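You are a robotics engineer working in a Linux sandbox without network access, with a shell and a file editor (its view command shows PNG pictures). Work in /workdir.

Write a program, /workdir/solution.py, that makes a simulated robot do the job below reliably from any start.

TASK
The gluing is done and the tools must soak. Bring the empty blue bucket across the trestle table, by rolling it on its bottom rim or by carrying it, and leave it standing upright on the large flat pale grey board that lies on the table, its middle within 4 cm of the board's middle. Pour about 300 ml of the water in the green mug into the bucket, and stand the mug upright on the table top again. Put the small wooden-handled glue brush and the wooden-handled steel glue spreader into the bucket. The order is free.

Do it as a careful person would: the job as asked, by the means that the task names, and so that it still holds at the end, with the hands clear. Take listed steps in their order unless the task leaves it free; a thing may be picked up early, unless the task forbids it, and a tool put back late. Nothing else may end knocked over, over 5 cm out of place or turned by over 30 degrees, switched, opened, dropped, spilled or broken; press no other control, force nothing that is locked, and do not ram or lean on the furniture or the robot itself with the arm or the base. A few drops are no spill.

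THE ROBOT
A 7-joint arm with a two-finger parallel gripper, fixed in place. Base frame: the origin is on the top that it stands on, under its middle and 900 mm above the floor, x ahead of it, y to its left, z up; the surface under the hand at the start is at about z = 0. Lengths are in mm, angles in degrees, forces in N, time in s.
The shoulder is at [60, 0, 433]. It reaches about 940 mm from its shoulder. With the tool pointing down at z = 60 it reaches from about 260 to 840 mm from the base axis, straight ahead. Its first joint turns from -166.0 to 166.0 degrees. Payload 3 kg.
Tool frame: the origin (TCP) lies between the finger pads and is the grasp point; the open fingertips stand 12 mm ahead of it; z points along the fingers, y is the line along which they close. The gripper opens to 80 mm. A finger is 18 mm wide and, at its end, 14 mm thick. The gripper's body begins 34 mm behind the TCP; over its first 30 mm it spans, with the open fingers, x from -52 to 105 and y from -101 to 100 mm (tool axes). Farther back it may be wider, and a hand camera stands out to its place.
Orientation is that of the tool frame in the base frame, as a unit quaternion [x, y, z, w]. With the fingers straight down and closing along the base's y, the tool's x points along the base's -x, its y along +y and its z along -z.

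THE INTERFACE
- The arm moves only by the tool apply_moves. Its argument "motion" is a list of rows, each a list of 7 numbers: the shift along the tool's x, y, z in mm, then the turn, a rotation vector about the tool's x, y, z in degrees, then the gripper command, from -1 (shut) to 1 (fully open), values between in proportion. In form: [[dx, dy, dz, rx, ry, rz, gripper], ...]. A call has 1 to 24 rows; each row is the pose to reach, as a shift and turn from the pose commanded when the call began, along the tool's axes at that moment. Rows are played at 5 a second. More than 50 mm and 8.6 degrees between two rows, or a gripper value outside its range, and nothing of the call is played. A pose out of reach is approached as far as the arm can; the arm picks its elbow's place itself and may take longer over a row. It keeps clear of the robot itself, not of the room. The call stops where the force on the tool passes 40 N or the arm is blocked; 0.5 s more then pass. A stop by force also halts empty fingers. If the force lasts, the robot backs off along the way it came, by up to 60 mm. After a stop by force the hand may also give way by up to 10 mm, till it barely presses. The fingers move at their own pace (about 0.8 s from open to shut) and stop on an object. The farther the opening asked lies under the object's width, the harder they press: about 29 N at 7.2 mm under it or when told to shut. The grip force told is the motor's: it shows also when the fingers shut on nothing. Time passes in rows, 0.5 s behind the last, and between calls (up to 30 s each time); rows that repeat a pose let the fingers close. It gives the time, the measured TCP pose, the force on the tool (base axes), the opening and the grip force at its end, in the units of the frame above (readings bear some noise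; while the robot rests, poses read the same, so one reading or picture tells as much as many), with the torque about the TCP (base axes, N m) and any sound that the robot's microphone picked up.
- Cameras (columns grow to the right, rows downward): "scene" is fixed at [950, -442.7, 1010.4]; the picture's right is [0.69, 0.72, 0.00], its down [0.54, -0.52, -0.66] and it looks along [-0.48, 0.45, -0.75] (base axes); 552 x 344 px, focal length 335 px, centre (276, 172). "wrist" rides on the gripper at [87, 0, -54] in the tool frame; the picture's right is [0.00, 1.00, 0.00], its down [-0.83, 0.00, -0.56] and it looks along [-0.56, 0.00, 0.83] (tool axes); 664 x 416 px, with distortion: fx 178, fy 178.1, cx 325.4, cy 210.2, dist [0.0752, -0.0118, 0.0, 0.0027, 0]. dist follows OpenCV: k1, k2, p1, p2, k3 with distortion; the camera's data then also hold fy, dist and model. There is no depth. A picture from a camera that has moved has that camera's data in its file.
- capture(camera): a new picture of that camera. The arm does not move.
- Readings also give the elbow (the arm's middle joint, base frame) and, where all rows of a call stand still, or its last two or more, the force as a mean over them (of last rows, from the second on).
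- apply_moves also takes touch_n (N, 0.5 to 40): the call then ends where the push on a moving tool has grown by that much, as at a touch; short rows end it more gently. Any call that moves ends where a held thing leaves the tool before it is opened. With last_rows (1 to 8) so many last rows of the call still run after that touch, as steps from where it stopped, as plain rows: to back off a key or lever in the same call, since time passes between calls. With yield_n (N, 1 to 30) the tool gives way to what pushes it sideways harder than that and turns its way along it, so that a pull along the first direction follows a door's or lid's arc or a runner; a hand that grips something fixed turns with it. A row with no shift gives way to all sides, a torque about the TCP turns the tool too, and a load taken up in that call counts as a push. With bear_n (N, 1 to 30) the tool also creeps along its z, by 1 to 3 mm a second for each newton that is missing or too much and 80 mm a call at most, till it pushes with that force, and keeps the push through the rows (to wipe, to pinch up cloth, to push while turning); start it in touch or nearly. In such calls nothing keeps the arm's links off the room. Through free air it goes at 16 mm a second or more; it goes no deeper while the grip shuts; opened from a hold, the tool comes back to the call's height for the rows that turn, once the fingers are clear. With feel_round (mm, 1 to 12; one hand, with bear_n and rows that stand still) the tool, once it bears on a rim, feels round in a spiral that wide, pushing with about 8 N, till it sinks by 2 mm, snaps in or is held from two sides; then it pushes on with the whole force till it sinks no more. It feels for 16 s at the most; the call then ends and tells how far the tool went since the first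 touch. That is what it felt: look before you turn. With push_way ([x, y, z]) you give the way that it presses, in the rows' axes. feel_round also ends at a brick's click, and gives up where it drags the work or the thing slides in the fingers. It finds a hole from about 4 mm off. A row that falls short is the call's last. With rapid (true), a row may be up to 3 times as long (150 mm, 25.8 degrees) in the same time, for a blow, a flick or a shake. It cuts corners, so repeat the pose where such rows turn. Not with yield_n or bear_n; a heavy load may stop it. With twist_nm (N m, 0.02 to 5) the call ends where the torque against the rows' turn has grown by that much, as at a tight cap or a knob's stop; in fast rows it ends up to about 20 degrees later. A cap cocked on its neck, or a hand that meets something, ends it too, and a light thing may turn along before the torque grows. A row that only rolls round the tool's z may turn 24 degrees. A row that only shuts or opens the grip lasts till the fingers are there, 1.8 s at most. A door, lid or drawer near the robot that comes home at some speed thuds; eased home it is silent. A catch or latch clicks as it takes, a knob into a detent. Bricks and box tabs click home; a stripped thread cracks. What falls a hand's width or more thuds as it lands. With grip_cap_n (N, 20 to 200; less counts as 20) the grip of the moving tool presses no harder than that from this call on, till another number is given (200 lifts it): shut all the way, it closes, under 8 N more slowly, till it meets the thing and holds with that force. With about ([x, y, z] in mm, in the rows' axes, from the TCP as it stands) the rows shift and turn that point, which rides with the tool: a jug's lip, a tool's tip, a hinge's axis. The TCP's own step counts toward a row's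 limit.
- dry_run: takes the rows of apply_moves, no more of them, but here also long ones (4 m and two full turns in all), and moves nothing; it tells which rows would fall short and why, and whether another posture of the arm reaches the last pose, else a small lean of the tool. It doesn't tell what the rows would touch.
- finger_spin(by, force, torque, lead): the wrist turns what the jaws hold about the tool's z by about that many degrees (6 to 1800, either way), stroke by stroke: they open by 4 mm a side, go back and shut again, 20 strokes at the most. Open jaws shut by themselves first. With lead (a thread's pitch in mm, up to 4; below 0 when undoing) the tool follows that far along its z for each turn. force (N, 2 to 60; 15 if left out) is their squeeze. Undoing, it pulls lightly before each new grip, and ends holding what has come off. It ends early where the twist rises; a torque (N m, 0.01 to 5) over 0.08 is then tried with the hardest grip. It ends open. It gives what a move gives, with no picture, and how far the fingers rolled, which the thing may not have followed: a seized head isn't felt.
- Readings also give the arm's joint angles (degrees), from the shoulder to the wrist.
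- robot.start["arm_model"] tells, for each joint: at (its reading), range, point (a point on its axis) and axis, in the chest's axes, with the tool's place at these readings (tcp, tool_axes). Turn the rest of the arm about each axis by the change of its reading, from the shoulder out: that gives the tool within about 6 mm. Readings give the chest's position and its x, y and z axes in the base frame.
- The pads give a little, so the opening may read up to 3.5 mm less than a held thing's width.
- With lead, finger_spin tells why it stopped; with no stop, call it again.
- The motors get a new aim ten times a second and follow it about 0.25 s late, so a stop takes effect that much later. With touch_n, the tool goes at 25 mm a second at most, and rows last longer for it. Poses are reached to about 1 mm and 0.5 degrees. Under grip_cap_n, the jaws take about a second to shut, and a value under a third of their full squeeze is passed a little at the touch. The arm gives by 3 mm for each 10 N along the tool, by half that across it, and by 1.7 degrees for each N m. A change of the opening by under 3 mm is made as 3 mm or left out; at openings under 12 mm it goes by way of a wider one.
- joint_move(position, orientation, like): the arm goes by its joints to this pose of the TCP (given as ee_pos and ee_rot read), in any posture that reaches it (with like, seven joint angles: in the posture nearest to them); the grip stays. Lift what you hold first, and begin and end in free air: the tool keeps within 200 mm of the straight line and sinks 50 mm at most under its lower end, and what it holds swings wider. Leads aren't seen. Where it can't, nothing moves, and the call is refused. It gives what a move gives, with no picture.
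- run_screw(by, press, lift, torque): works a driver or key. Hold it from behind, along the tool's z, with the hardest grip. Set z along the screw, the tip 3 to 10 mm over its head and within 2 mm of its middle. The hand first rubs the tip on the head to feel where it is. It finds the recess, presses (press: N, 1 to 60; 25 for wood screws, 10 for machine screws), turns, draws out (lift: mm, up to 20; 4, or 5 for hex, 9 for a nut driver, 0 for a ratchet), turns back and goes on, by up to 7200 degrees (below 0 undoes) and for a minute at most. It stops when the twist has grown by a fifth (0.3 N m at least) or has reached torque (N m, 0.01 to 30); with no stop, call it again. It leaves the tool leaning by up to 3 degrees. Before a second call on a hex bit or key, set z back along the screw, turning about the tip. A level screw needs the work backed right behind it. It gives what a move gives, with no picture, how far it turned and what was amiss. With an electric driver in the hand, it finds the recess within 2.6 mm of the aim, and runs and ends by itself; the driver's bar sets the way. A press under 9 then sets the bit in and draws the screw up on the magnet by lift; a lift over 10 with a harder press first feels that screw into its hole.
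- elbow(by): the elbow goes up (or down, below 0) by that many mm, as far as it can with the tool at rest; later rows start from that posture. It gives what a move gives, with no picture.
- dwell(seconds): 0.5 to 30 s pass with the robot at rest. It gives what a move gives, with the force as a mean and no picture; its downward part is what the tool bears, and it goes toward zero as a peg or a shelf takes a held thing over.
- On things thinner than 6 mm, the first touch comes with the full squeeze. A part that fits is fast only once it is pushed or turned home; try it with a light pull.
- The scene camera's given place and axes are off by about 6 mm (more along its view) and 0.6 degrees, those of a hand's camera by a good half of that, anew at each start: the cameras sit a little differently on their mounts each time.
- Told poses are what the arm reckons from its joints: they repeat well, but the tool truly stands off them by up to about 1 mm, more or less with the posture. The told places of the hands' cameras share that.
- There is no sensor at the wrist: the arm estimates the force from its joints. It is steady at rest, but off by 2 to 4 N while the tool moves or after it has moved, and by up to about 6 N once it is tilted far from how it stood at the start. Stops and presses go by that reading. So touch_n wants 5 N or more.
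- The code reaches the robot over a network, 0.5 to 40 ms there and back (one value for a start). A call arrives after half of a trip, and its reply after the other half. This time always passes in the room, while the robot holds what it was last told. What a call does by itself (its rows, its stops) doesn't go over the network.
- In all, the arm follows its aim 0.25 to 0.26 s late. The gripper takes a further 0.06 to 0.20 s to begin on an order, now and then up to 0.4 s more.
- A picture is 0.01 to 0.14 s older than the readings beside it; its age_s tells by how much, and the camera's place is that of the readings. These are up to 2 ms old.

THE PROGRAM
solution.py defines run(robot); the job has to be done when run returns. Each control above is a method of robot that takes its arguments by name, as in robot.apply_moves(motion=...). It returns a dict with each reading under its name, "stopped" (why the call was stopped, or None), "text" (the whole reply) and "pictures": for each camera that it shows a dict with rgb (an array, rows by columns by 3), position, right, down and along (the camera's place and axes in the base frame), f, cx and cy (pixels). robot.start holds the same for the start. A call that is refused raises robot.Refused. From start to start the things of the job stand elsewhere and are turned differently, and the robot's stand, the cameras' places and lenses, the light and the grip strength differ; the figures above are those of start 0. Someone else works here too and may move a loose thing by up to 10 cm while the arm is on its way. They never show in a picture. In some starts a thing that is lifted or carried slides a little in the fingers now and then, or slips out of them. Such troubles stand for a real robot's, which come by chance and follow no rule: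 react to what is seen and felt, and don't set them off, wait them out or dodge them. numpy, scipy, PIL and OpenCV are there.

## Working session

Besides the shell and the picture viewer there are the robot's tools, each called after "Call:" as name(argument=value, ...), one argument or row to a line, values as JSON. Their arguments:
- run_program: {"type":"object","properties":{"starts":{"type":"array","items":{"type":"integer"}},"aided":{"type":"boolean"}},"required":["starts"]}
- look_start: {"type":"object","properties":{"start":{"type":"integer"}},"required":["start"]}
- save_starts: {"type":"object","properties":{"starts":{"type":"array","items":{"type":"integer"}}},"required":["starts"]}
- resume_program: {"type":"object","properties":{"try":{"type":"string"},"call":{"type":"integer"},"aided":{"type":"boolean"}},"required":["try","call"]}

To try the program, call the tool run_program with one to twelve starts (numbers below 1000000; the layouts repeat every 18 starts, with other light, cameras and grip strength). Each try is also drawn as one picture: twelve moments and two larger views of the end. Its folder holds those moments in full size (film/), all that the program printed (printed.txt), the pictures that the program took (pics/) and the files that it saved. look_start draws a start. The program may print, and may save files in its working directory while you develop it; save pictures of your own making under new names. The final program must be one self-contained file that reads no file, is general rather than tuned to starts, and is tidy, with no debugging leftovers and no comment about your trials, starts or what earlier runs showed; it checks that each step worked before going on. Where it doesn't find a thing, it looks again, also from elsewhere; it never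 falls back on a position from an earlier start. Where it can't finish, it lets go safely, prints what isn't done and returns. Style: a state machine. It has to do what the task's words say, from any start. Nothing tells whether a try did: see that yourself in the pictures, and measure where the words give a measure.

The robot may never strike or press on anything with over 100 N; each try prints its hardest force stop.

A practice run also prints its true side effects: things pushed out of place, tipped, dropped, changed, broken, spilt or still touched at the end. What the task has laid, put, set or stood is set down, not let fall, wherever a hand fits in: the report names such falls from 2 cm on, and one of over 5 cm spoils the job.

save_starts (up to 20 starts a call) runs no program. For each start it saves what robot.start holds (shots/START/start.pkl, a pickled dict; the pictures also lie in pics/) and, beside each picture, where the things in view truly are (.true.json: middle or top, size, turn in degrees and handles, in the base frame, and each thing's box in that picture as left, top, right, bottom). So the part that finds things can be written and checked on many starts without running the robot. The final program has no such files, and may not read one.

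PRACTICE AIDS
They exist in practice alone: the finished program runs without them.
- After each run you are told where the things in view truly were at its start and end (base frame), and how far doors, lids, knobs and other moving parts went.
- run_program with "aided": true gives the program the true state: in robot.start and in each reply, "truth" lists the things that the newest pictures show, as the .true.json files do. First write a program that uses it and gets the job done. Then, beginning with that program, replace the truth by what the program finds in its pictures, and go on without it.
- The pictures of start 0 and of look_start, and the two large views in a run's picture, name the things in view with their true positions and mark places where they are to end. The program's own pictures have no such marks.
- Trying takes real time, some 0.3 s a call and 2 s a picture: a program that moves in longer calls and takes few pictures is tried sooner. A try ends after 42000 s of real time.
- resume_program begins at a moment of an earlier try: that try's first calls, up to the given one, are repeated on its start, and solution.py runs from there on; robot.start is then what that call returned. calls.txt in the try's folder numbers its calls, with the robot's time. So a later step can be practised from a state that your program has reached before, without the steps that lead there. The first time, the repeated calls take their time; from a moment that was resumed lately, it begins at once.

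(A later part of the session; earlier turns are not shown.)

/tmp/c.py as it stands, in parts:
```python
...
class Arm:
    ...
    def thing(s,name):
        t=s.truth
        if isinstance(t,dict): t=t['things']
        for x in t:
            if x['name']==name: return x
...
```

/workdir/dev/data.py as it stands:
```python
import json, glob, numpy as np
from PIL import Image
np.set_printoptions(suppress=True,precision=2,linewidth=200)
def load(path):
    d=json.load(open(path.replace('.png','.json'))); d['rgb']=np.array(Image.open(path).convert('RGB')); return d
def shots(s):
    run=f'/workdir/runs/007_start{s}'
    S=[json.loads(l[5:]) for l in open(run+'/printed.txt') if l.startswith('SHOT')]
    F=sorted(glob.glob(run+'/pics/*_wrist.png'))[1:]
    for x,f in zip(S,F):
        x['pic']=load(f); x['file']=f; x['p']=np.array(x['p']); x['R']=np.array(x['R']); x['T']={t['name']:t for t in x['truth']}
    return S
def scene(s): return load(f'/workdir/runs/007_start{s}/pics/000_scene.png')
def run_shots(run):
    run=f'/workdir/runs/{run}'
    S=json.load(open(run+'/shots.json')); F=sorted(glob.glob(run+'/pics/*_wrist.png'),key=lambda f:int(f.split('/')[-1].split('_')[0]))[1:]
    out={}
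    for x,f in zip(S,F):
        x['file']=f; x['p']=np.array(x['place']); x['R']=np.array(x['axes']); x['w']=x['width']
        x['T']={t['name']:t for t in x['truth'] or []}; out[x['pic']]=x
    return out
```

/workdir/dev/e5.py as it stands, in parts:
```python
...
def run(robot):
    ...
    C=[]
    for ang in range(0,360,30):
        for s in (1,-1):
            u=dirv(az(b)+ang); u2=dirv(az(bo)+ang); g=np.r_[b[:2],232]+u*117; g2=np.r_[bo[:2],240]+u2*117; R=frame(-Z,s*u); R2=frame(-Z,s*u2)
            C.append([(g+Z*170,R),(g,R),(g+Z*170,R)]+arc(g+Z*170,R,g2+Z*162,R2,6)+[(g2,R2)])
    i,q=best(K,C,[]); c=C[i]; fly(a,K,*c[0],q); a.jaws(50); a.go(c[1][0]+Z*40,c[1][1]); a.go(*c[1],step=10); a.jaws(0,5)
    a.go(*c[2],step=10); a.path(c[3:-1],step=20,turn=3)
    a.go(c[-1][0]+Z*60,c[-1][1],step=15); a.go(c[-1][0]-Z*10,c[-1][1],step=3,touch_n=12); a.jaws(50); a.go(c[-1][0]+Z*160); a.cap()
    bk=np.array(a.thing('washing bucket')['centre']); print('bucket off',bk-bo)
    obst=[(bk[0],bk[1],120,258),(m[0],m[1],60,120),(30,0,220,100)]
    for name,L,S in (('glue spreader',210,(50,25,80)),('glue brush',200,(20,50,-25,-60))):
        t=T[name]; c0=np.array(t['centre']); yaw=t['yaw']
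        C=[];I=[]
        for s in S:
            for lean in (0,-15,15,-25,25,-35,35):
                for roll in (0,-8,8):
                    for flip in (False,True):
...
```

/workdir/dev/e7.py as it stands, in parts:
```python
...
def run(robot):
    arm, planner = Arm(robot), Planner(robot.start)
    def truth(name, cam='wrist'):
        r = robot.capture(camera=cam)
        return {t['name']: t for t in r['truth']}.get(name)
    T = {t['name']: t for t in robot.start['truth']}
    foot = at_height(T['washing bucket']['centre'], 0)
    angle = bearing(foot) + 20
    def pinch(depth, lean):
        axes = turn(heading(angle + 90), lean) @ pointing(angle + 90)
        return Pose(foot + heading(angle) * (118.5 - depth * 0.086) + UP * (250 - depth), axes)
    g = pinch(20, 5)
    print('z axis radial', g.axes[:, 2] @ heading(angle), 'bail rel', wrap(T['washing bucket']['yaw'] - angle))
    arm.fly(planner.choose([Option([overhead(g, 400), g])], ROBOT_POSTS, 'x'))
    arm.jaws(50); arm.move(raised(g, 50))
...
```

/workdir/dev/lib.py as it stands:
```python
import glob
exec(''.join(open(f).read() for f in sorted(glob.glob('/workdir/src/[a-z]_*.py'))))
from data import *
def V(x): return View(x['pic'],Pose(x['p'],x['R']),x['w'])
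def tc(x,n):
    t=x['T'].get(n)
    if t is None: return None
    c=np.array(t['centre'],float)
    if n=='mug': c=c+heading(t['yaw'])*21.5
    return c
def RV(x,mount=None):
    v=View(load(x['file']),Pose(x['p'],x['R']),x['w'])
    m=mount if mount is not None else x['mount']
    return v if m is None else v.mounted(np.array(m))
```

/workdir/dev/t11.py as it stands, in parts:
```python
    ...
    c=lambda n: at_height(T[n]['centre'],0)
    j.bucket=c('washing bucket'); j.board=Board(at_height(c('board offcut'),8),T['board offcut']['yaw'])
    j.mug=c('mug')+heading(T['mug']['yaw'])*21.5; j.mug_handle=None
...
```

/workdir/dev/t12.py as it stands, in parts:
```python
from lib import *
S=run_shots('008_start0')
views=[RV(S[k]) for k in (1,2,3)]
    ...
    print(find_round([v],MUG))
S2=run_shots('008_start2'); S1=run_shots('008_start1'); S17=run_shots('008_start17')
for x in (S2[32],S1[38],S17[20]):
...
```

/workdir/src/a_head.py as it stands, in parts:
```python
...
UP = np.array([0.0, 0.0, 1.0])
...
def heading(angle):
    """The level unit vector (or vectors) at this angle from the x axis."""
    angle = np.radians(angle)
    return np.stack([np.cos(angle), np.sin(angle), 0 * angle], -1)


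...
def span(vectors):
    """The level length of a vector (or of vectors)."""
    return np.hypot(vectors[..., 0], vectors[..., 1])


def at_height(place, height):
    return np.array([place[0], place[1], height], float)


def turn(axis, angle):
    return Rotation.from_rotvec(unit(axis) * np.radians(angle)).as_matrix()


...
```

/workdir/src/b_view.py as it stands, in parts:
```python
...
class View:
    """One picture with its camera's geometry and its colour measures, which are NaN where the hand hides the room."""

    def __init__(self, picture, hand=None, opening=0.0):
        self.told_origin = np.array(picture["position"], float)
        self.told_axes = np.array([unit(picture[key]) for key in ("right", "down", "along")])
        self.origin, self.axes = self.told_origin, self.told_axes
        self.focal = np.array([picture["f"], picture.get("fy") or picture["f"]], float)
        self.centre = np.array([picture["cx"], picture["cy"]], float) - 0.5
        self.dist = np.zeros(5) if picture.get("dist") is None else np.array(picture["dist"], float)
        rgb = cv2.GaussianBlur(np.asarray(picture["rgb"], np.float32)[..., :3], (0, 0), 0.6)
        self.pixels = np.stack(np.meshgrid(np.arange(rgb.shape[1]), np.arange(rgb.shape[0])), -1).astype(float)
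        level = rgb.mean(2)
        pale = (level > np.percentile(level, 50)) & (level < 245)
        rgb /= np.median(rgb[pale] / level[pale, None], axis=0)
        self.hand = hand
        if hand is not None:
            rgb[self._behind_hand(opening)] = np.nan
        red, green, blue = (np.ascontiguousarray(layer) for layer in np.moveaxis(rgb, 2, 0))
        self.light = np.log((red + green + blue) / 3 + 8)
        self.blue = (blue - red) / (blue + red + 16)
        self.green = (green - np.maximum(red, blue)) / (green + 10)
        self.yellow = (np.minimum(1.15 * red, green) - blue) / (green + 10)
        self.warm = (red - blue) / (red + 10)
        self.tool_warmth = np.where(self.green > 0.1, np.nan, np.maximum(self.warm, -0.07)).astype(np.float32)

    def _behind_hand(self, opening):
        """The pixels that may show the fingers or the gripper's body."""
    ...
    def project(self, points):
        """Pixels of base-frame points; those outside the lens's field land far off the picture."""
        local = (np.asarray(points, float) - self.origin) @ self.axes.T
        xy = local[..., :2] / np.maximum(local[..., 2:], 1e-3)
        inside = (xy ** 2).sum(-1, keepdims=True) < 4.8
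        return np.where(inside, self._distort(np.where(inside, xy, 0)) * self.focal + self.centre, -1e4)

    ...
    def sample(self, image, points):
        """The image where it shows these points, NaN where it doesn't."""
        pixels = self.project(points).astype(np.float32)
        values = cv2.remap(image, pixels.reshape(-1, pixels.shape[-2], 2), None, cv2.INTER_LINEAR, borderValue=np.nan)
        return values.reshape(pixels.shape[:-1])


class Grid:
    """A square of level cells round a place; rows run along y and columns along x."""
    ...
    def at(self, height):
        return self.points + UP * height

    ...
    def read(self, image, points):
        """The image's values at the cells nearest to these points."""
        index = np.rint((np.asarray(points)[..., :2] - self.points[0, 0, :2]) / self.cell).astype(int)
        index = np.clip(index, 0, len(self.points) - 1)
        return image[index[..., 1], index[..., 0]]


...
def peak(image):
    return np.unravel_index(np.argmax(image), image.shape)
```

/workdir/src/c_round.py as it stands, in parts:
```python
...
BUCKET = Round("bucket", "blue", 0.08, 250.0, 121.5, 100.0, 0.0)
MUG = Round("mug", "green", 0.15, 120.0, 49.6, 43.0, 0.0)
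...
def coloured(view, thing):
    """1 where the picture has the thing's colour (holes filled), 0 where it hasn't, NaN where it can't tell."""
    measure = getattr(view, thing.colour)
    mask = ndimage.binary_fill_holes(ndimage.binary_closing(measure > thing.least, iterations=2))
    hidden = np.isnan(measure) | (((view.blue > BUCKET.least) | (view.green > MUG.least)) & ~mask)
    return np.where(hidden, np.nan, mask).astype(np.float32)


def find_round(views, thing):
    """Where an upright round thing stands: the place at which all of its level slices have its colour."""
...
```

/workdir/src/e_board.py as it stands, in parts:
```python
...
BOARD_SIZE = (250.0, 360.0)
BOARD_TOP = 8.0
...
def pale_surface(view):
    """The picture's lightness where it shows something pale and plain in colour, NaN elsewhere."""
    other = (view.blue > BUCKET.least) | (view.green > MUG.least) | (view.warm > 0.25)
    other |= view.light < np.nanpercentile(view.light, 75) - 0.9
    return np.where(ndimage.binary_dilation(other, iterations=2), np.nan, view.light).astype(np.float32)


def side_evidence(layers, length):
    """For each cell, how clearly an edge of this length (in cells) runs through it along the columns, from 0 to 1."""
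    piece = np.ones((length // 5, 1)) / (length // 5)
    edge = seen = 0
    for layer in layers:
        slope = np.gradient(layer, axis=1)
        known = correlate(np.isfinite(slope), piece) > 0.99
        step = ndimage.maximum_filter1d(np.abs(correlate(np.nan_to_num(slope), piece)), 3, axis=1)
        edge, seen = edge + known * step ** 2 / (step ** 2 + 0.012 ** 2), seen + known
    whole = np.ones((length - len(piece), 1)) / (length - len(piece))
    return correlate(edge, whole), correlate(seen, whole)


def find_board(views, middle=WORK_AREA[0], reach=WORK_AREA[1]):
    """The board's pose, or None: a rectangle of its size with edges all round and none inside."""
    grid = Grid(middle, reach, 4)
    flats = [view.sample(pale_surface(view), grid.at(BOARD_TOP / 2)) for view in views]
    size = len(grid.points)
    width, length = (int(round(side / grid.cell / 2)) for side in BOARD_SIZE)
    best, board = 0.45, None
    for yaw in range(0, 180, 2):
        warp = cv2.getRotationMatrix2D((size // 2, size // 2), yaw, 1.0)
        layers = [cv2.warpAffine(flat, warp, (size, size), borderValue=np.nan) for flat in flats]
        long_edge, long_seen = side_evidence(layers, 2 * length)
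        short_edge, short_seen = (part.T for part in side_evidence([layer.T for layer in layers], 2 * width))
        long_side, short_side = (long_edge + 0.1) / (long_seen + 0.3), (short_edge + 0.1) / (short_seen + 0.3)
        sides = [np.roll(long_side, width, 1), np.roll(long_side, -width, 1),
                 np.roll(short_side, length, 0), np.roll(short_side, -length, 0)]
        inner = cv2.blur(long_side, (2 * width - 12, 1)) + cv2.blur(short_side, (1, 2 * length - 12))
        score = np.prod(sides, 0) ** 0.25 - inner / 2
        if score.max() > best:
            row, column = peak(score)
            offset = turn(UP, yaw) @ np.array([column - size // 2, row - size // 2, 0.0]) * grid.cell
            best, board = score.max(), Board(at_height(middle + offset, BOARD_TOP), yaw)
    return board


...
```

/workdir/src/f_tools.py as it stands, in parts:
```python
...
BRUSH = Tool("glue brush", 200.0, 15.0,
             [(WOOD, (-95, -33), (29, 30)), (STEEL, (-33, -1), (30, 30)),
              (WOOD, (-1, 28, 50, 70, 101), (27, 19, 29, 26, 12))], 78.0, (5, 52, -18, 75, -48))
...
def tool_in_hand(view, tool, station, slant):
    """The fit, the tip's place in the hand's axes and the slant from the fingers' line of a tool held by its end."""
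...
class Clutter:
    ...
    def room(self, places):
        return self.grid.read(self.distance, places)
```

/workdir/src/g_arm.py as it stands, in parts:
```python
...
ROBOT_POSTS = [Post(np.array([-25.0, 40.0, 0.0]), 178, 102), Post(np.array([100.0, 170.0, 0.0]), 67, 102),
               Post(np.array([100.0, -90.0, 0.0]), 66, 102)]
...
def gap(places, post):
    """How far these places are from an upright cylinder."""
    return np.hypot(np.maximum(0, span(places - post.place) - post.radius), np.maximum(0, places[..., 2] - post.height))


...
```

View /tmp/m.png

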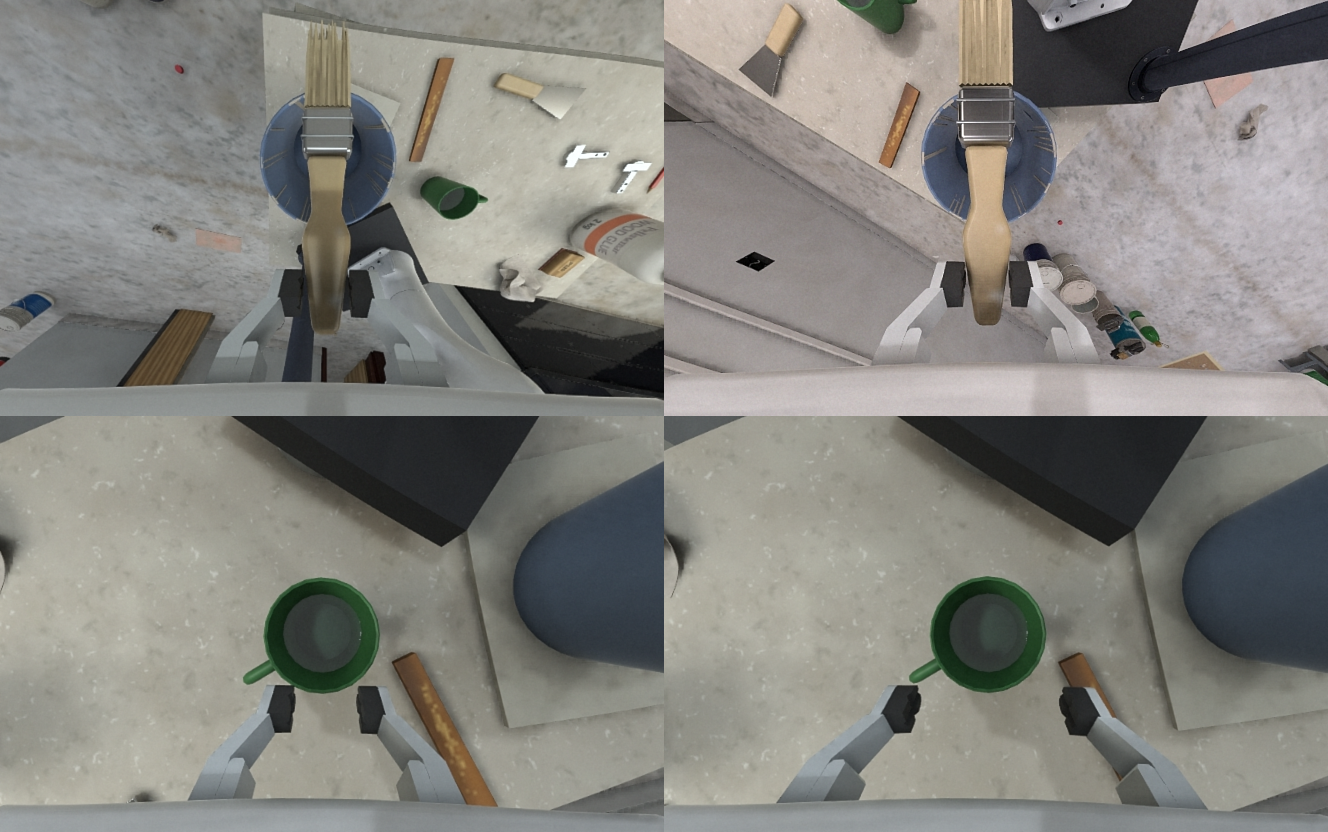

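```bash
cd /workdir; python3 - <<'EOF'
import re
def sub(f,a,b):
    s=open(f).read(); assert a in s,(f,a); open(f,'w').write(s.replace(a,b))
f='src/b_view.py'
sub(f,'''    """One picture with its camera's geometry and its colour measures, which are NaN where the hand hides the room."""''','''    """One picture with its camera's geometry and its colour measures."""''')
sub(f,'''        self.hand = hand
        if hand is not None:
            rgb[self._behind_hand(opening)] = np.nan
''','''        self.hand = hand
        self.hidden = np.zeros(level.shape, bool) if hand is None else self._behind_hand(opening)
''')
sub(f,'''        self.light = np.log((red + green + blue) / 3 + 8)
''','''        self.light = np.log((red + green + blue) / 3 + 8)
        self.table_light = np.percentile(self.light[~self.hidden], 75)
''')
sub(f,'''        pixels = self.project(points).astype(np.float32)
''','''        pixels = self.project(points).astype(np.float32)
        image = np.where(self.hidden, np.nan, image).astype(np.float32)
''')
sub(f,"np.maximum(self.warm, -0.07)).astype(np.float32)","np.maximum(self.warm, -0.07))")
f='src/c_round.py'
sub(f,'''    measure = getattr(view, thing.colour)
    mask = ndimage.binary_fill_holes(ndimage.binary_closing(measure > thing.least, iterations=2))
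    hidden = np.isnan(measure) | (((view.blue > BUCKET.least) | (view.green > MUG.least)) & ~mask)
    return np.where(hidden, np.nan, mask).astype(np.float32)
''','''    mask = ndimage.binary_fill_holes(ndimage.binary_dilation(getattr(view, thing.colour) > thing.least, iterations=4))
    mask = ndimage.binary_erosion(mask, iterations=4, border_value=1)
    hidden = view.hidden | (((view.blue > BUCKET.least) | (view.green > MUG.least)) & ~mask)
    return np.where(hidden, np.nan, mask)
''')
sub('src/e_board.py',"np.nanpercentile(view.light, 75)","view.table_light")
sub('src/e_board.py',"np.nan, view.light).astype(np.float32)","np.nan, view.light)")
sub('src/f_tools.py',"np.nanpercentile(view.light, 75)","view.table_light")
EOF
cd dev; cat > t13.py <<'EOF'
from lib import *
import re
def scores(views, middle, reach, yaws):
    grid = Grid(middle, reach, 4)
    flats = [view.sample(pale_surface(view), grid.at(BOARD_TOP / 2)) for view in views]
    size = len(grid.points)
    width, length = (int(round(side / grid.cell / 2)) for side in BOARD_SIZE)
    out=[]
    for yaw in yaws:
        warp = cv2.getRotationMatrix2D((size // 2, size // 2), yaw, 1.0)
        layers = [cv2.warpAffine(flat, warp, (size, size), borderValue=np.nan) for flat in flats]
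        long_edge, long_seen = side_evidence(layers, 2 * length)
        short_edge, short_seen = (part.T for part in side_evidence([layer.T for layer in layers], 2 * width))
        long_side, short_side = (long_edge + 0.1) / (long_seen + 0.3), (short_edge + 0.1) / (short_seen + 0.3)
        sides = [np.roll(long_side, width, 1), np.roll(long_side, -width, 1),
                 np.roll(short_side, length, 0), np.roll(short_side, -length, 0)]
        inner = cv2.blur(long_side, (2 * width - 12, 1)) + cv2.blur(short_side, (1, 2 * length - 12))
        score = np.prod(sides, 0) ** 0.25 - inner / 2
        d=span(grid.points-middle)
        r=[]
        for m in (d<14,(d>=30)&(d<115),d>=115):
            p=peak(np.where(m,score,-1)); r.append((round(float(score[p]),2),yaw,round(float(d[p])),[round(float(s[p]),2) for s in sides],round(float(inner[p]),2)))
        out.append(r)
    return [max(o[i] for o in out) for i in range(3)]
for run in ('008_start0','008_start1','008_start2','008_start17'):
    S=run_shots(run)
    log=open(f'/workdir/runs/{run}/log.txt').read().split('STATE ')
    n=0
    for part in log:
        if part.startswith('survey') and 'find_board' in part:
            pics=[int(k) for k in re.findall(r"wrist'} pic (\d+)",part)]
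            use=pics[:3]+(pics[-2:] if n else []); n+=1
            T={}
            for k in use: T.update(S[k]['T'])
            b=T['board offcut']; views=[RV(S[k]) for k in use]
            print(run,use,'bucket off',round(span(np.array(T['washing bucket']['centre'])-b['centre'])),'mug',find_round(views[:3],MUG), tc(dict(T=T),'mug'))
            for r in scores(views,at_height(b['centre'],0),400,[b['yaw']+d for d in range(-20,21,2)]): print('     ',r)
EOF
python3 t13.py
```

```text
008_start0 [1, 2, 3] bucket off 690 mug [380.83 129.17   0.  ] [384.94 124.47  60.  ]
      (0.69, -67.0, 4, [0.82, 0.88, 0.77, 0.89], 0.3)
      (0.39, -67.0, 52, [0.84, 0.87, 0.23, 0.68], 0.39)
      (0.21, -49.0, 371, [0.53, 0.53, 0.62, 0.6], 0.71)
008_start0 [16, 17, 18, 26, 27] bucket off 675 mug [380.  127.5   0. ] [384.94 124.47  60.  ]
      (0.78, -67.0, 4, [0.88, 0.92, 0.86, 0.92], 0.23)
      (0.41, -67.0, 56, [0.88, 0.91, 0.21, 0.67], 0.34)
      (0.28, -65.0, 374, [0.59, 0.6, 0.58, 0.75], 0.7)
008_start0 [31, 32, 33, 41, 42] bucket off 16 mug [380.  127.5   0. ] [384.94 124.47  60.  ]
      (0.42, -69.0, 9, [0.67, 0.86, 0.79, 0.89], 0.77)
      (0.36, -69.0, 49, [0.75, 0.87, 0.7, 0.65], 0.76)
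      (0.27, -55.0, 218, [0.66, 0.39, 0.72, 0.51], 0.57)
008_start0 [121, 122, 123, 137, 138] bucket off 386 mug [380.  127.5   0. ] [384.94 124.47  60.  ]
      (0.71, -67.0, 4, [0.86, 0.89, 0.82, 0.91], 0.31)
      (0.41, -69.0, 68, [0.86, 0.89, 0.32, 0.66], 0.44)
      (0.29, -49.0, 342, [0.73, 0.62, 0.63, 0.58], 0.7)
008_start1 [1, 2, 3] bucket off 595 mug [402.5 257.5   0. ] [403.13 254.42  60.  ]
      (0.66, -46.0, 9, [0.8, 0.87, 0.8, 0.89], 0.37)
      (0.42, -48.0, 30, [0.81, 0.88, 0.28, 0.65], 0.37)
      (0.37, -44.0, 116, [0.6, 0.74, 0.28, 0.89], 0.41)
008_start1 [9, 10, 11, 13, 14] bucket off 685 mug [400.  252.5   0. ] [403.13 254.42  60.  ]
      (0.76, -48.0, 0, [0.89, 0.93, 0.9, 0.92], 0.29)
      (0.43, -40.0, 88, [0.62, 0.7, 0.33, 0.84], 0.33)
      (0.35, -46.0, 116, [0.67, 0.75, 0.19, 0.79], 0.35)
008_start1 [18, 19, 20, 22, 23] bucket off 692 mug [400.  252.5   0. ] [403.13 254.42  60.  ]
      (0.76, -48.0, 4, [0.89, 0.92, 0.9, 0.92], 0.28)
      (0.42, -40.0, 88, [0.61, 0.7, 0.34, 0.83], 0.33)
      (0.35, -46.0, 116, [0.66, 0.75, 0.2, 0.78], 0.35)
008_start1 [27, 28, 29, 31, 32] bucket off 24 mug [400.  252.5   0. ] [403.13 254.42  60.  ]
      (0.44, -48.0, 9, [0.65, 0.85, 0.85, 0.91], 0.75)
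      (0.35, -46.0, 32, [0.61, 0.66, 0.83, 0.85], 0.76)
      (0.28, -38.0, 366, [0.73, 0.33, 0.89, 0.69], 0.69)
008_start2 [1, 2, 3] bucket off 665 mug [507.5 277.5   0. ] [512.49 278.09  60.  ]
      (0.68, -33.0, 0, [0.8, 0.89, 0.81, 0.9], 0.35)
      (0.39, -33.0, 32, [0.79, 0.89, 0.27, 0.61], 0.4)
      (0.31, -37.0, 256, [0.87, 0.37, 0.43, 0.89], 0.57)
008_start2 [16, 17, 18, 26, 27] bucket off 3 mug [509. 278.   0.] [512.49 278.09  60.  ]
      (0.49, -35.0, 4, [0.82, 0.89, 0.86, 0.89], 0.74)
      (0.38, -31.0, 72, [0.76, 0.83, 0.69, 0.62], 0.68)
      (0.26, -47.0, 292, [0.67, 0.4, 0.48, 0.52], 0.49)
008_start17 [1, 2, 3] bucket off 543 mug [505. 130.   0.] [507.07 130.7   60.  ]
      (0.55, -32.0, 6, [0.83, 0.89, 0.55, 0.88], 0.45)
      (0.56, -36.0, 76, [0.74, 0.86, 0.62, 0.89], 0.42)
      (0.32, -30.0, 116, [0.71, 0.76, 0.25, 0.68], 0.46)
008_start17 [10, 11, 12, 14, 15] bucket off 2 mug [506. 133.   0.] [507.07 130.7   60.  ]
      (0.34, -32.0, 6, [0.77, 0.87, 0.49, 0.84], 0.76)
      (0.4, -36.0, 76, [0.73, 0.78, 0.58, 0.93], 0.68)
      (0.3, -36.0, 122, [0.78, 0.33, 0.64, 0.94], 0.65)
```

```bash
cd /workdir/dev; cat > t14.py <<'EOF'
from lib import *
def rect(run,pics):
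    S=run_shots(run); T={}
    for k in pics: T.update(S[k]['T'])
    b=T['board offcut']; g=Grid(np.zeros(3),330,1.5); R=turn(UP,b['yaw']); P=g.points@R.T+np.array(b['centre'])
    row=[]
    for k in pics:
        v=RV(S[k]); rgb=load(S[k]['file'])['rgb'].astype(np.float32)
        im=np.nan_to_num(np.stack([v.sample(rgb[...,c],P) for c in range(3)],-1))
        im=np.clip((im-np.median(im[150:290,170:270]))*2+140,0,255).astype(np.uint8)
        for sx in(-1,1):
            for sy in(-1,1): cv2.circle(im,(int(220+sx*125/1.5),int(220+sy*180/1.5)),2,(255,0,0),-1)
        row.append(im)
    return np.hstack(row)
Image.fromarray(np.vstack([rect('008_start17',[2,3,4]),rect('008_start17',[12,14,15]),rect('008_start0',[33,41,42])])).save('/tmp/m.png')
EOF
python3 t14.py
```

```text
Traceback (most recent call last):
  File "/workdir/dev/t14.py", line 15, in <module>
    Image.fromarray(np.vstack([rect('008_start17',[2,3,4]),rect('008_start17',[12,14,15]),rect('008_start0',[33,41,42])])).save('/tmp/m.png')
                               ~~~~^^^^^^^^^^^^^^^^^^^^^^^
  File "/workdir/dev/t14.py", line 4, in rect
    for k in pics: T.update(S[k]['T'])
                            ~^^^
KeyError: 4
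```

View /tmp/m.png

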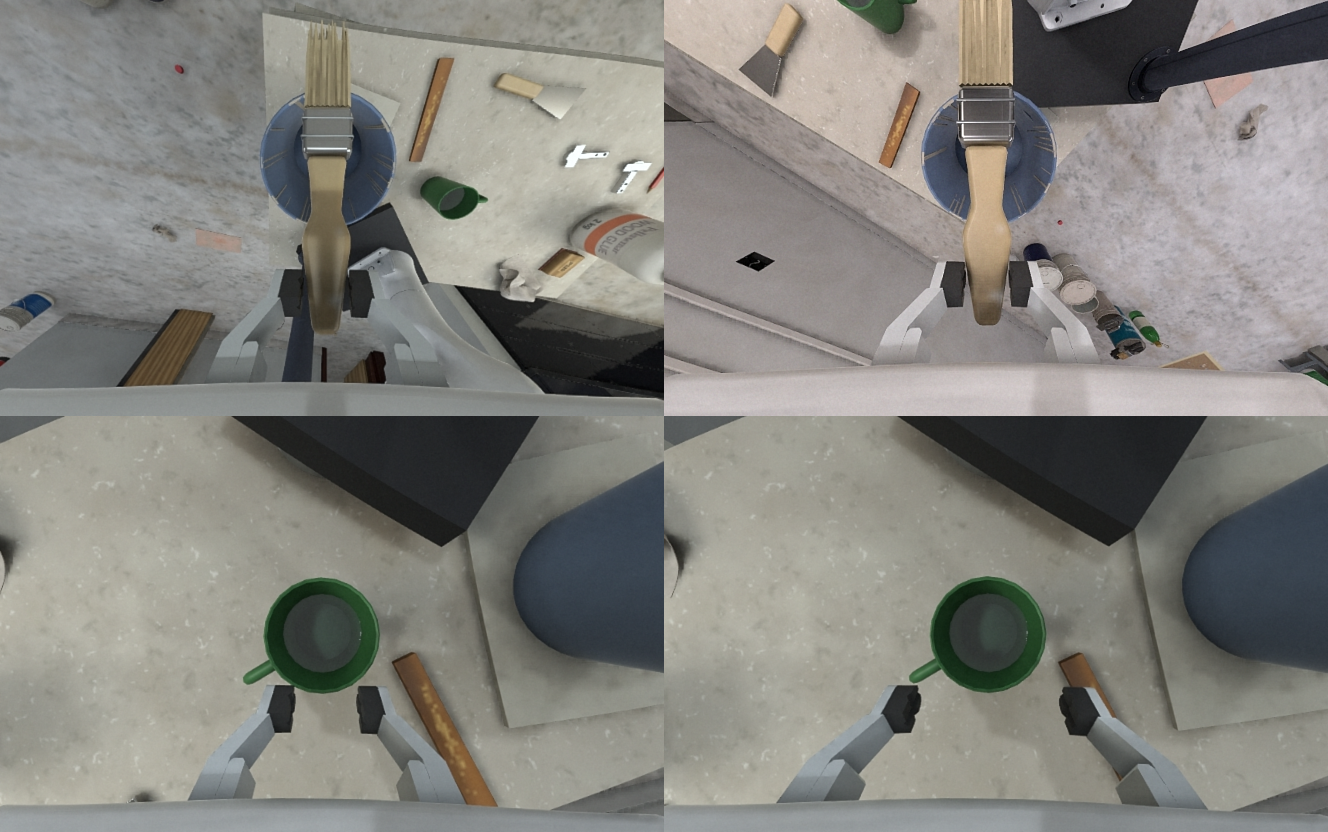

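```bash
cd /workdir/dev; sed -i 's/\[2,3,4\]/[1,2,3]/' t14.py; python3 t14.py
```

```text
(no output)
```

View /tmp/m.png

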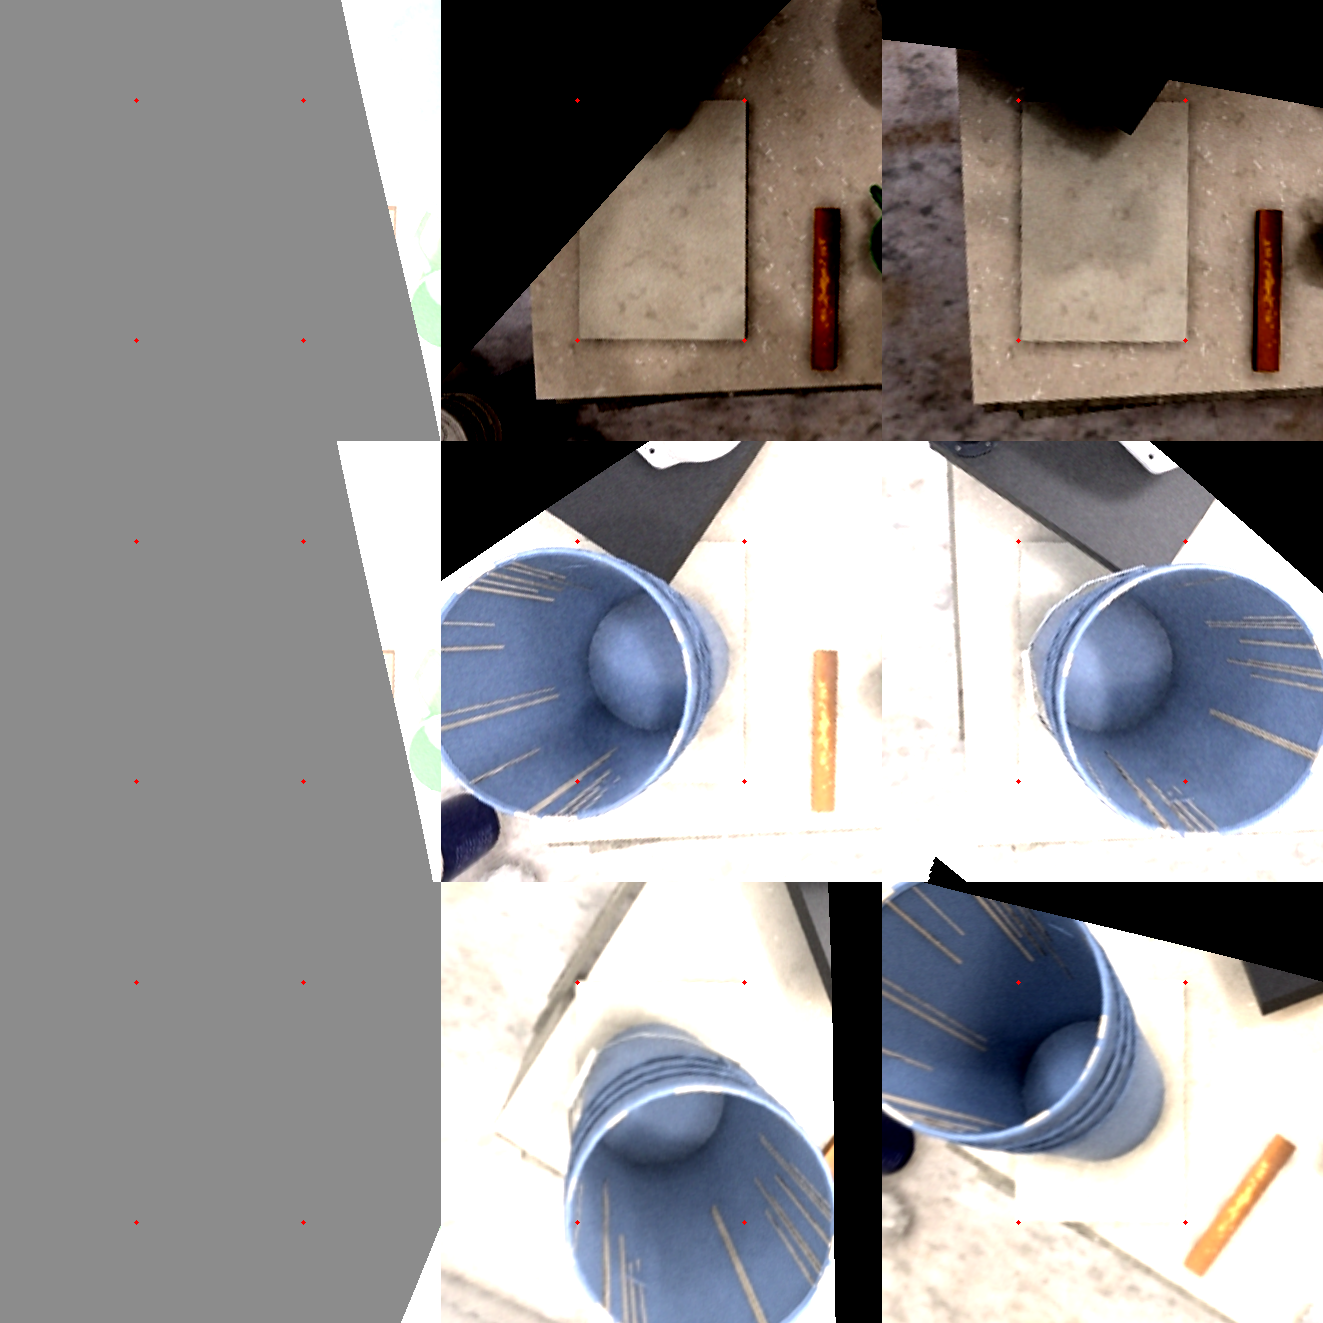

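```bash
cd /workdir/dev; python3 - <<'EOF'
s=open('t13.py').read()
s=s.replace("""        inner = cv2.blur(long_side, (2 * width - 12, 1)) + cv2.blur(short_side, (1, 2 * length - 12))
        score = np.prod(sides, 0) ** 0.25 - inner / 2
""","""        inner = np.maximum(ndimage.maximum_filter1d(long_side, 2 * width - 12, 1), ndimage.maximum_filter1d(short_side, 2 * length - 12, 0))
        score = np.prod(sides, 0) ** 0.25 - inner *0.7
""")
s+="""
for st in range(18,27):
    S=shots(st); T={}
    for x in S: T.update(x['T'])
    b=T['board offcut']
    for tags in (('survey',),('survey','board')):
        views=[V(x) for x in S if x['tag'] in tags]
        print(st,tags,'plate gap',round(min(gap(at_height(b['centre'],0),p) for p in ROBOT_POSTS)),[r[:3]+r[4:] for r in scores(views,at_height(b['centre'],0),400,[b['yaw']+d for d in range(-20,21,2)])])
for s in range(18):
    T={t['name']:t for t in json.load(open(glob.glob(f'/workdir/shots/{s}/pics/*scene.true.json')[0]))['things']}
    print(s,round(min(gap(at_height(T['board offcut']['centre'],0),p) for p in ROBOT_POSTS)),end='; ')
"""
open('t15.py','w').write(s)
EOF
python3 t15.py | sed 's/ mug.*//'
```

```text
008_start0 [1, 2, 3] bucket off 690
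      (0.64, -67.0, 4, [0.82, 0.88, 0.77, 0.89], 0.28)
      (0.23, -85.0, 36, [0.55, 0.38, 0.47, 0.53], 0.36)
      (0.25, -75.0, 443, [0.62, 0.32, 0.41, 0.67], 0.33)
008_start0 [16, 17, 18, 26, 27] bucket off 675
      (0.74, -69.0, 4, [0.88, 0.92, 0.86, 0.92], 0.23)
      (0.2, -89.0, 36, [0.56, 0.3, 0.54, 0.46], 0.36)
      (0.32, -89.0, 445, [0.77, 0.31, 0.46, 0.81], 0.33)
008_start0 [31, 32, 33, 41, 42] bucket off 16
      (0.29, -71.0, 4, [0.65, 0.85, 0.8, 0.9], 0.72)
      (0.21, -87.0, 54, [0.62, 0.63, 0.74, 0.56], 0.61)
      (0.31, -87.0, 444, [0.74, 0.36, 0.42, 0.82], 0.33)
008_start0 [121, 122, 123, 137, 138] bucket off 386
      (0.66, -71.0, 4, [0.86, 0.88, 0.82, 0.91], 0.3)
      (0.19, -87.0, 33, [0.53, 0.31, 0.46, 0.6], 0.38)
      (0.27, -51.0, 463, [0.38, 0.33, 0.85, 0.58], 0.33)
008_start1 [1, 2, 3] bucket off 595
      (0.54, -50.0, 12, [0.8, 0.87, 0.8, 0.89], 0.43)
      (0.22, -58.0, 30, [0.52, 0.52, 0.34, 0.83], 0.44)
      (0.32, -58.0, 355, [0.58, 0.33, 0.69, 0.69], 0.33)
008_start1 [9, 10, 11, 13, 14] bucket off 685
      (0.64, -50.0, 4, [0.87, 0.92, 0.9, 0.92], 0.37)
      (0.23, -68.0, 30, [0.43, 0.43, 0.55, 0.5], 0.36)
      (0.31, -56.0, 367, [0.64, 0.33, 0.78, 0.65], 0.38)
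008_start1 [18, 19, 20, 22, 23] bucket off 692
      (0.64, -50.0, 4, [0.88, 0.92, 0.9, 0.92], 0.38)
      (0.22, -68.0, 30, [0.43, 0.42, 0.53, 0.5], 0.35)
      (0.3, -56.0, 364, [0.65, 0.33, 0.82, 0.65], 0.41)
008_start1 [27, 28, 29, 31, 32] bucket off 24
      (0.35, -46.0, 8, [0.63, 0.8, 0.85, 0.91], 0.63)
      (0.26, -42.0, 32, [0.6, 0.65, 0.83, 0.8], 0.65)
      (0.28, -56.0, 364, [0.57, 0.33, 0.8, 0.64], 0.4)
008_start2 [1, 2, 3] bucket off 665
      (0.64, -37.0, 0, [0.8, 0.9, 0.8, 0.9], 0.3)
      (0.29, -51.0, 32, [0.48, 0.34, 0.56, 0.79], 0.33)
      (0.27, -55.0, 455, [0.44, 0.33, 0.74, 0.62], 0.33)
008_start2 [16, 17, 18, 26, 27] bucket off 3
      (0.39, -33.0, 4, [0.79, 0.89, 0.86, 0.89], 0.66)
      (0.2, -25.0, 77, [0.64, 0.78, 0.75, 0.54], 0.68)
      (0.27, -55.0, 461, [0.51, 0.33, 0.66, 0.61], 0.34)
008_start17 [1, 2, 3] bucket off 543
      (0.32, -32.0, 6, [0.83, 0.89, 0.55, 0.88], 0.65)
      (0.15, -36.0, 76, [0.74, 0.86, 0.62, 0.89], 0.89)
      (0.29, -48.0, 337, [0.44, 0.33, 0.81, 0.65], 0.33)
008_start17 [10, 11, 12, 14, 15] bucket off 2
      (0.29, -30.0, 0, [0.74, 0.84, 0.48, 0.81], 0.59)
      (0.25, -36.0, 57, [0.66, 0.85, 0.33, 0.65], 0.49)
      (0.28, -54.0, 319, [0.51, 0.4, 0.68, 0.64], 0.37)
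18 ('survey',) plate gap 244 [(0.66, -69.0, 4, 0.25), (0.2, -87.0, 32, 0.33), (0.28, -85.0, 423, 0.33)]
18 ('survey', 'board') plate gap 244 [(0.72, -69.0, 4, 0.25), (0.18, -87.0, 32, 0.39), (0.28, -87.0, 440, 0.33)]
19 ('survey',) plate gap 182 [(0.6, -52.0, 4, 0.32), (0.25, -64.0, 32, 0.32), (0.28, -30.0, 377, 0.41)]
19 ('survey', 'board') plate gap 182 [(0.64, -52.0, 4, 0.35), (0.21, -64.0, 32, 0.39), (0.3, -30.0, 386, 0.37)]
20 ('survey',) plate gap 232 [(0.67, -33.0, 4, 0.26), (0.27, -19.0, 30, 0.26), (0.25, -53.0, 451, 0.34)]
20 ('survey', 'board') plate gap 232 [(0.74, -35.0, 4, 0.23), (0.24, -15.0, 30, 0.27), (0.26, -53.0, 462, 0.33)]
21 ('survey',) plate gap 174 [(0.69, 98.0, 9, 0.22), (0.24, 86.0, 30, 0.4), (0.2, 90.0, 255, 0.31)]
21 ('survey', 'board') plate gap 174 [(0.74, 98.0, 9, 0.22), (0.22, 84.0, 30, 0.4), (0.2, 84.0, 398, 0.33)]
22 ('survey',) plate gap 252 [(0.68, -50.0, 8, 0.22), (0.35, -34.0, 33, 0.27), (0.28, -62.0, 441, 0.33)]
22 ('survey', 'board') plate gap 252 [(0.72, -50.0, 8, 0.25), (0.33, -32.0, 37, 0.28), (0.27, -50.0, 465, 0.33)]
23 ('survey',) plate gap 240 [(0.64, 29.0, 4, 0.32), (0.21, 43.0, 30, 0.36), (0.26, 21.0, 365, 0.38)]
23 ('survey', 'board') plate gap 240 [(0.7, 27.0, 4, 0.3), (0.2, 9.0, 32, 0.33), (0.34, 19.0, 358, 0.39)]
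24 ('survey',) plate gap 212 [(0.7, -132.0, 4, 0.22), (0.23, -114.0, 32, 0.33), (0.26, -132.0, 361, 0.44)]
24 ('survey', 'board') plate gap 212 [(0.76, -132.0, 8, 0.2), (0.24, -148.0, 31, 0.34), (0.27, -132.0, 361, 0.48)]
25 ('survey',) plate gap 154 [(0.58, 118.0, 6, 0.34), (0.3, 106.0, 32, 0.38), (0.27, 98.0, 311, 0.33)]
25 ('survey', 'board') plate gap 154 [(0.63, 116.0, 6, 0.36), (0.23, 104.0, 32, 0.47), (0.29, 138.0, 386, 0.35)]
26 ('survey',) plate gap 300 [(0.6, -76.0, 6, 0.27), (0.23, -58.0, 32, 0.31), (0.27, -68.0, 302, 0.45)]
26 ('survey', 'board') plate gap 300 [(0.62, -78.0, 4, 0.29), (0.19, -58.0, 32, 0.31), (0.32, -66.0, 299, 0.4)]
0 244; 1 182; 2 232; 3 174; 4 252; 5 240; 6 212; 7 154; 8 300; 9 236; 10 145; 11 165; 12 201; 13 334; 14 138; 15 160; 16 244; 17 102; 
```

```bash
cd /workdir; python3 - <<'EOF'
def sub(f,a,b):
    s=open(f).read(); assert a in s,(f,a); open(f,'w').write(s.replace(a,b))
sub('src/e_board.py',"""        slope = np.gradient(layer, axis=1)
""","""        slope = np.gradient(layer, axis=1)
        slope -= (np.roll(slope, 3, 1) + np.roll(slope, -3, 1)) / 2
""")
sub('dev/t15.py',"inner *0.7","inner *0.5")
EOF
cd dev; python3 t15.py | sed 's/ mug.*//' | head -66
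```

```text
008_start0 [1, 2, 3] bucket off 690
      (0.69, -71.0, 9, [0.83, 0.87, 0.79, 0.9], 0.31)
      (0.37, -81.0, 30, [0.54, 0.44, 0.69, 0.74], 0.44)
      (0.35, -69.0, 271, [0.53, 0.77, 0.7, 0.66], 0.61)
008_start0 [16, 17, 18, 26, 27] bucket off 675
      (0.76, -71.0, 4, [0.89, 0.92, 0.87, 0.93], 0.28)
      (0.33, -83.0, 30, [0.54, 0.37, 0.72, 0.7], 0.47)
      (0.33, -67.0, 384, [0.52, 0.33, 0.65, 0.68], 0.4)
008_start0 [31, 32, 33, 41, 42] bucket off 16
      (0.6, -69.0, 8, [0.61, 0.87, 0.81, 0.91], 0.38)
      (0.46, -81.0, 32, [0.59, 0.54, 0.73, 0.83], 0.41)
      (0.31, -51.0, 380, [0.57, 0.34, 0.58, 0.51], 0.37)
008_start0 [121, 122, 123, 137, 138] bucket off 386
      (0.73, -71.0, 4, [0.88, 0.9, 0.85, 0.9], 0.3)
      (0.32, -83.0, 30, [0.49, 0.36, 0.66, 0.71], 0.44)
      (0.31, -63.0, 368, [0.44, 0.33, 0.69, 0.7], 0.4)
008_start1 [1, 2, 3] bucket off 595
      (0.69, -50.0, 8, [0.82, 0.87, 0.81, 0.9], 0.32)
      (0.35, -62.0, 32, [0.47, 0.52, 0.58, 0.83], 0.48)
      (0.38, -44.0, 362, [0.48, 0.33, 0.87, 0.75], 0.38)
008_start1 [9, 10, 11, 13, 14] bucket off 685
      (0.76, -48.0, 0, [0.91, 0.93, 0.91, 0.93], 0.32)
      (0.3, -64.0, 32, [0.47, 0.38, 0.59, 0.78], 0.47)
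      (0.41, -38.0, 361, [0.73, 0.33, 0.94, 0.76], 0.48)
008_start1 [18, 19, 20, 22, 23] bucket off 692
      (0.76, -50.0, 0, [0.9, 0.93, 0.9, 0.93], 0.31)
      (0.3, -66.0, 36, [0.43, 0.38, 0.54, 0.71], 0.41)
      (0.42, -42.0, 365, [0.69, 0.33, 0.93, 0.82], 0.45)
008_start1 [27, 28, 29, 31, 32] bucket off 24
      (0.58, -44.0, 9, [0.61, 0.84, 0.85, 0.89], 0.41)
      (0.36, -36.0, 32, [0.66, 0.36, 0.79, 0.64], 0.45)
      (0.42, -42.0, 363, [0.72, 0.33, 0.92, 0.82], 0.47)
008_start2 [1, 2, 3] bucket off 665
      (0.71, -37.0, 0, [0.83, 0.9, 0.81, 0.9], 0.3)
      (0.33, -49.0, 33, [0.53, 0.37, 0.54, 0.86], 0.43)
      (0.32, -39.0, 377, [0.51, 0.37, 0.7, 0.72], 0.46)
008_start2 [16, 17, 18, 26, 27] bucket off 3
      (0.61, -33.0, 4, [0.79, 0.87, 0.87, 0.88], 0.48)
      (0.37, -21.0, 32, [0.65, 0.47, 0.67, 0.67], 0.48)
      (0.36, -47.0, 369, [0.6, 0.39, 0.61, 0.72], 0.42)
008_start17 [1, 2, 3] bucket off 543
      (0.58, -30.0, 4, [0.82, 0.89, 0.51, 0.9], 0.37)
      (0.3, -20.0, 32, [0.61, 0.63, 0.46, 0.37], 0.42)
      (0.33, -16.0, 332, [0.33, 0.52, 0.72, 0.47], 0.33)
008_start17 [10, 11, 12, 14, 15] bucket off 2
      (0.53, -32.0, 4, [0.78, 0.86, 0.48, 0.87], 0.41)
      (0.3, -38.0, 70, [0.75, 0.8, 0.52, 0.92], 0.87)
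      (0.37, -32.0, 344, [0.33, 0.5, 0.93, 0.56], 0.35)
18 ('survey',) plate gap 244 [(0.66, -67.0, 8, 0.38), (0.26, -87.0, 32, 0.39), (0.33, -71.0, 253, 0.56)]
18 ('survey', 'board') plate gap 244 [(0.71, -65.0, 8, 0.36), (0.29, -83.0, 30, 0.55), (0.31, -77.0, 263, 0.53)]
19 ('survey',) plate gap 182 [(0.68, -46.0, 4, 0.33), (0.33, -62.0, 32, 0.41), (0.39, -44.0, 359, 0.42)]
19 ('survey', 'board') plate gap 182 [(0.76, -48.0, 0, 0.31), (0.28, -32.0, 30, 0.45), (0.4, -44.0, 359, 0.43)]
20 ('survey',) plate gap 232 [(0.72, -35.0, 6, 0.3), (0.35, -21.0, 32, 0.37), (0.36, -37.0, 384, 0.39)]
20 ('survey', 'board') plate gap 232 [(0.76, -35.0, 4, 0.32), (0.33, -21.0, 30, 0.43), (0.39, -39.0, 381, 0.42)]
21 ('survey',) plate gap 174 [(0.67, 98.0, 8, 0.38), (0.34, 88.0, 30, 0.58), (0.3, 102.0, 473, 0.45)]
21 ('survey', 'board') plate gap 174 [(0.71, 100.0, 4, 0.37), (0.33, 88.0, 30, 0.63), (0.3, 100.0, 463, 0.5)]
22 ('survey',) plate gap 252 [(0.71, -50.0, 8, 0.27), (0.41, -36.0, 32, 0.39), (0.37, -46.0, 360, 0.37)]
22 ('survey', 'board') plate gap 252 [(0.76, -52.0, 8, 0.3), (0.41, -36.0, 32, 0.45), (0.41, -46.0, 360, 0.38)]
23 ('survey',) plate gap 240 [(0.71, 27.0, 6, 0.32), (0.31, 41.0, 30, 0.43), (0.31, 35.0, 386, 0.47)]
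23 ('survey', 'board') plate gap 240 [(0.76, 25.0, 4, 0.31), (0.3, 11.0, 32, 0.42), (0.32, 41.0, 390, 0.52)]
24 ('survey',) plate gap 212 [(0.65, -132.0, 9, 0.4), (0.37, -132.0, 31, 0.75), (0.33, -126.0, 356, 0.41)]
24 ('survey', 'board') plate gap 212 [(0.75, -132.0, 9, 0.29), (0.38, -132.0, 30, 0.81), (0.34, -136.0, 355, 0.51)]
25 ('survey',) plate gap 154 [(0.68, 118.0, 9, 0.31), (0.36, 104.0, 30, 0.39), (0.39, 130.0, 368, 0.37)]
25 ('survey', 'board') plate gap 154 [(0.75, 118.0, 4, 0.3), (0.31, 104.0, 30, 0.52), (0.38, 128.0, 368, 0.44)]
26 ('survey',) plate gap 300 [(0.67, -76.0, 6, 0.28), (0.34, -90.0, 30, 0.42), (0.34, -80.0, 264, 0.49)]
26 ('survey', 'board') plate gap 300 [(0.71, -78.0, 4, 0.33), (0.26, -90.0, 30, 0.54), (0.34, -80.0, 268, 0.53)]
```

```bash
cd /workdir; python3 - <<'EOF'
def sub(f,a,b):
    s=open(f).read(); assert a in s,(f,a); open(f,'w').write(s.replace(a,b))
sub('src/e_board.py',"""        inner = cv2.blur(long_side, (2 * width - 12, 1)) + cv2.blur(short_side, (1, 2 * length - 12))
""","""        inner = np.maximum(ndimage.maximum_filter1d(long_side, 2 * width - 12, axis=1),
                           ndimage.maximum_filter1d(short_side, 2 * length - 12, axis=0))
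""")
sub('src/e_board.py',"best, board = 0.45, None","best, board = 0.48, None")
sub('src/e_board.py',"how clearly an edge of this length","how clearly a sharp edge of this length")
EOF
cd dev; cat > t16.py <<'EOF'
from lib import *
cases=[('008_start1',119),('008_start17',111)]
ims=[]
for run,k in cases:
    x=run_shots(run)[k]; v=RV(x); t=x['T']['glue brush']; tool=BRUSH
    ax=heading(t['yaw'])*np.cos(np.radians(t['tilt']))+UP*np.sin(np.radians(t['tilt'])); side=heading(t['yaw']+90); up=np.cross(ax,side)
    c=np.array(t['centre'])
    print('true middle in hand',(c-x['p'])@x['R'],'slant',np.degrees(np.arctan2(*(-ax@x['R'])[[0,2]])),'tip',(c-100*ax-x['p'])@x['R'])
    print(tool_in_hand(v,tool,78,54))
    im=cv2.resize(load(x['file'])['rgb'],None,fx=2,fy=2)[:,400:900].copy()
    for h,col in ((7.5,(255,0,0)),):
      for s_,w in ((-95,29),(-33,30),(-1,30),(28,19),(50,29),(70,26),(101,12)):
        for sg in(-1,1):
            p=v.project(c+ax*s_+side*sg*w/2+up*h)*2+0.5; cv2.circle(im,(int(p[0]-400),int(p[1])),3,col,-1)
    ims.append(im)
    w=np.clip((cv2.resize(v.tool_warmth,None,fx=2,fy=2)[:,400:900]+0.1)*500,0,255); ims.append(np.dstack([np.nan_to_num(w).astype(np.uint8)]*3)[:,100:400])
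Image.fromarray(np.hstack(ims)).save('/tmp/m.png')
EOF
python3 t16.py
```

```text
true middle in hand [49.44  0.46 62.31] slant 46.07578378549765 tip [121.46   0.36 131.68]
(np.float64(0.820043501330651), array([123.58,   0.  , 132.29]), np.float64(46.8))
true middle in hand [56.63 -0.45 53.35] slant 54.13473788286947 tip [137.67  -0.65 111.94]
(np.float64(0.6248918649707471), array([132.96,   0.  , 117.39]), np.float64(46.8))
```

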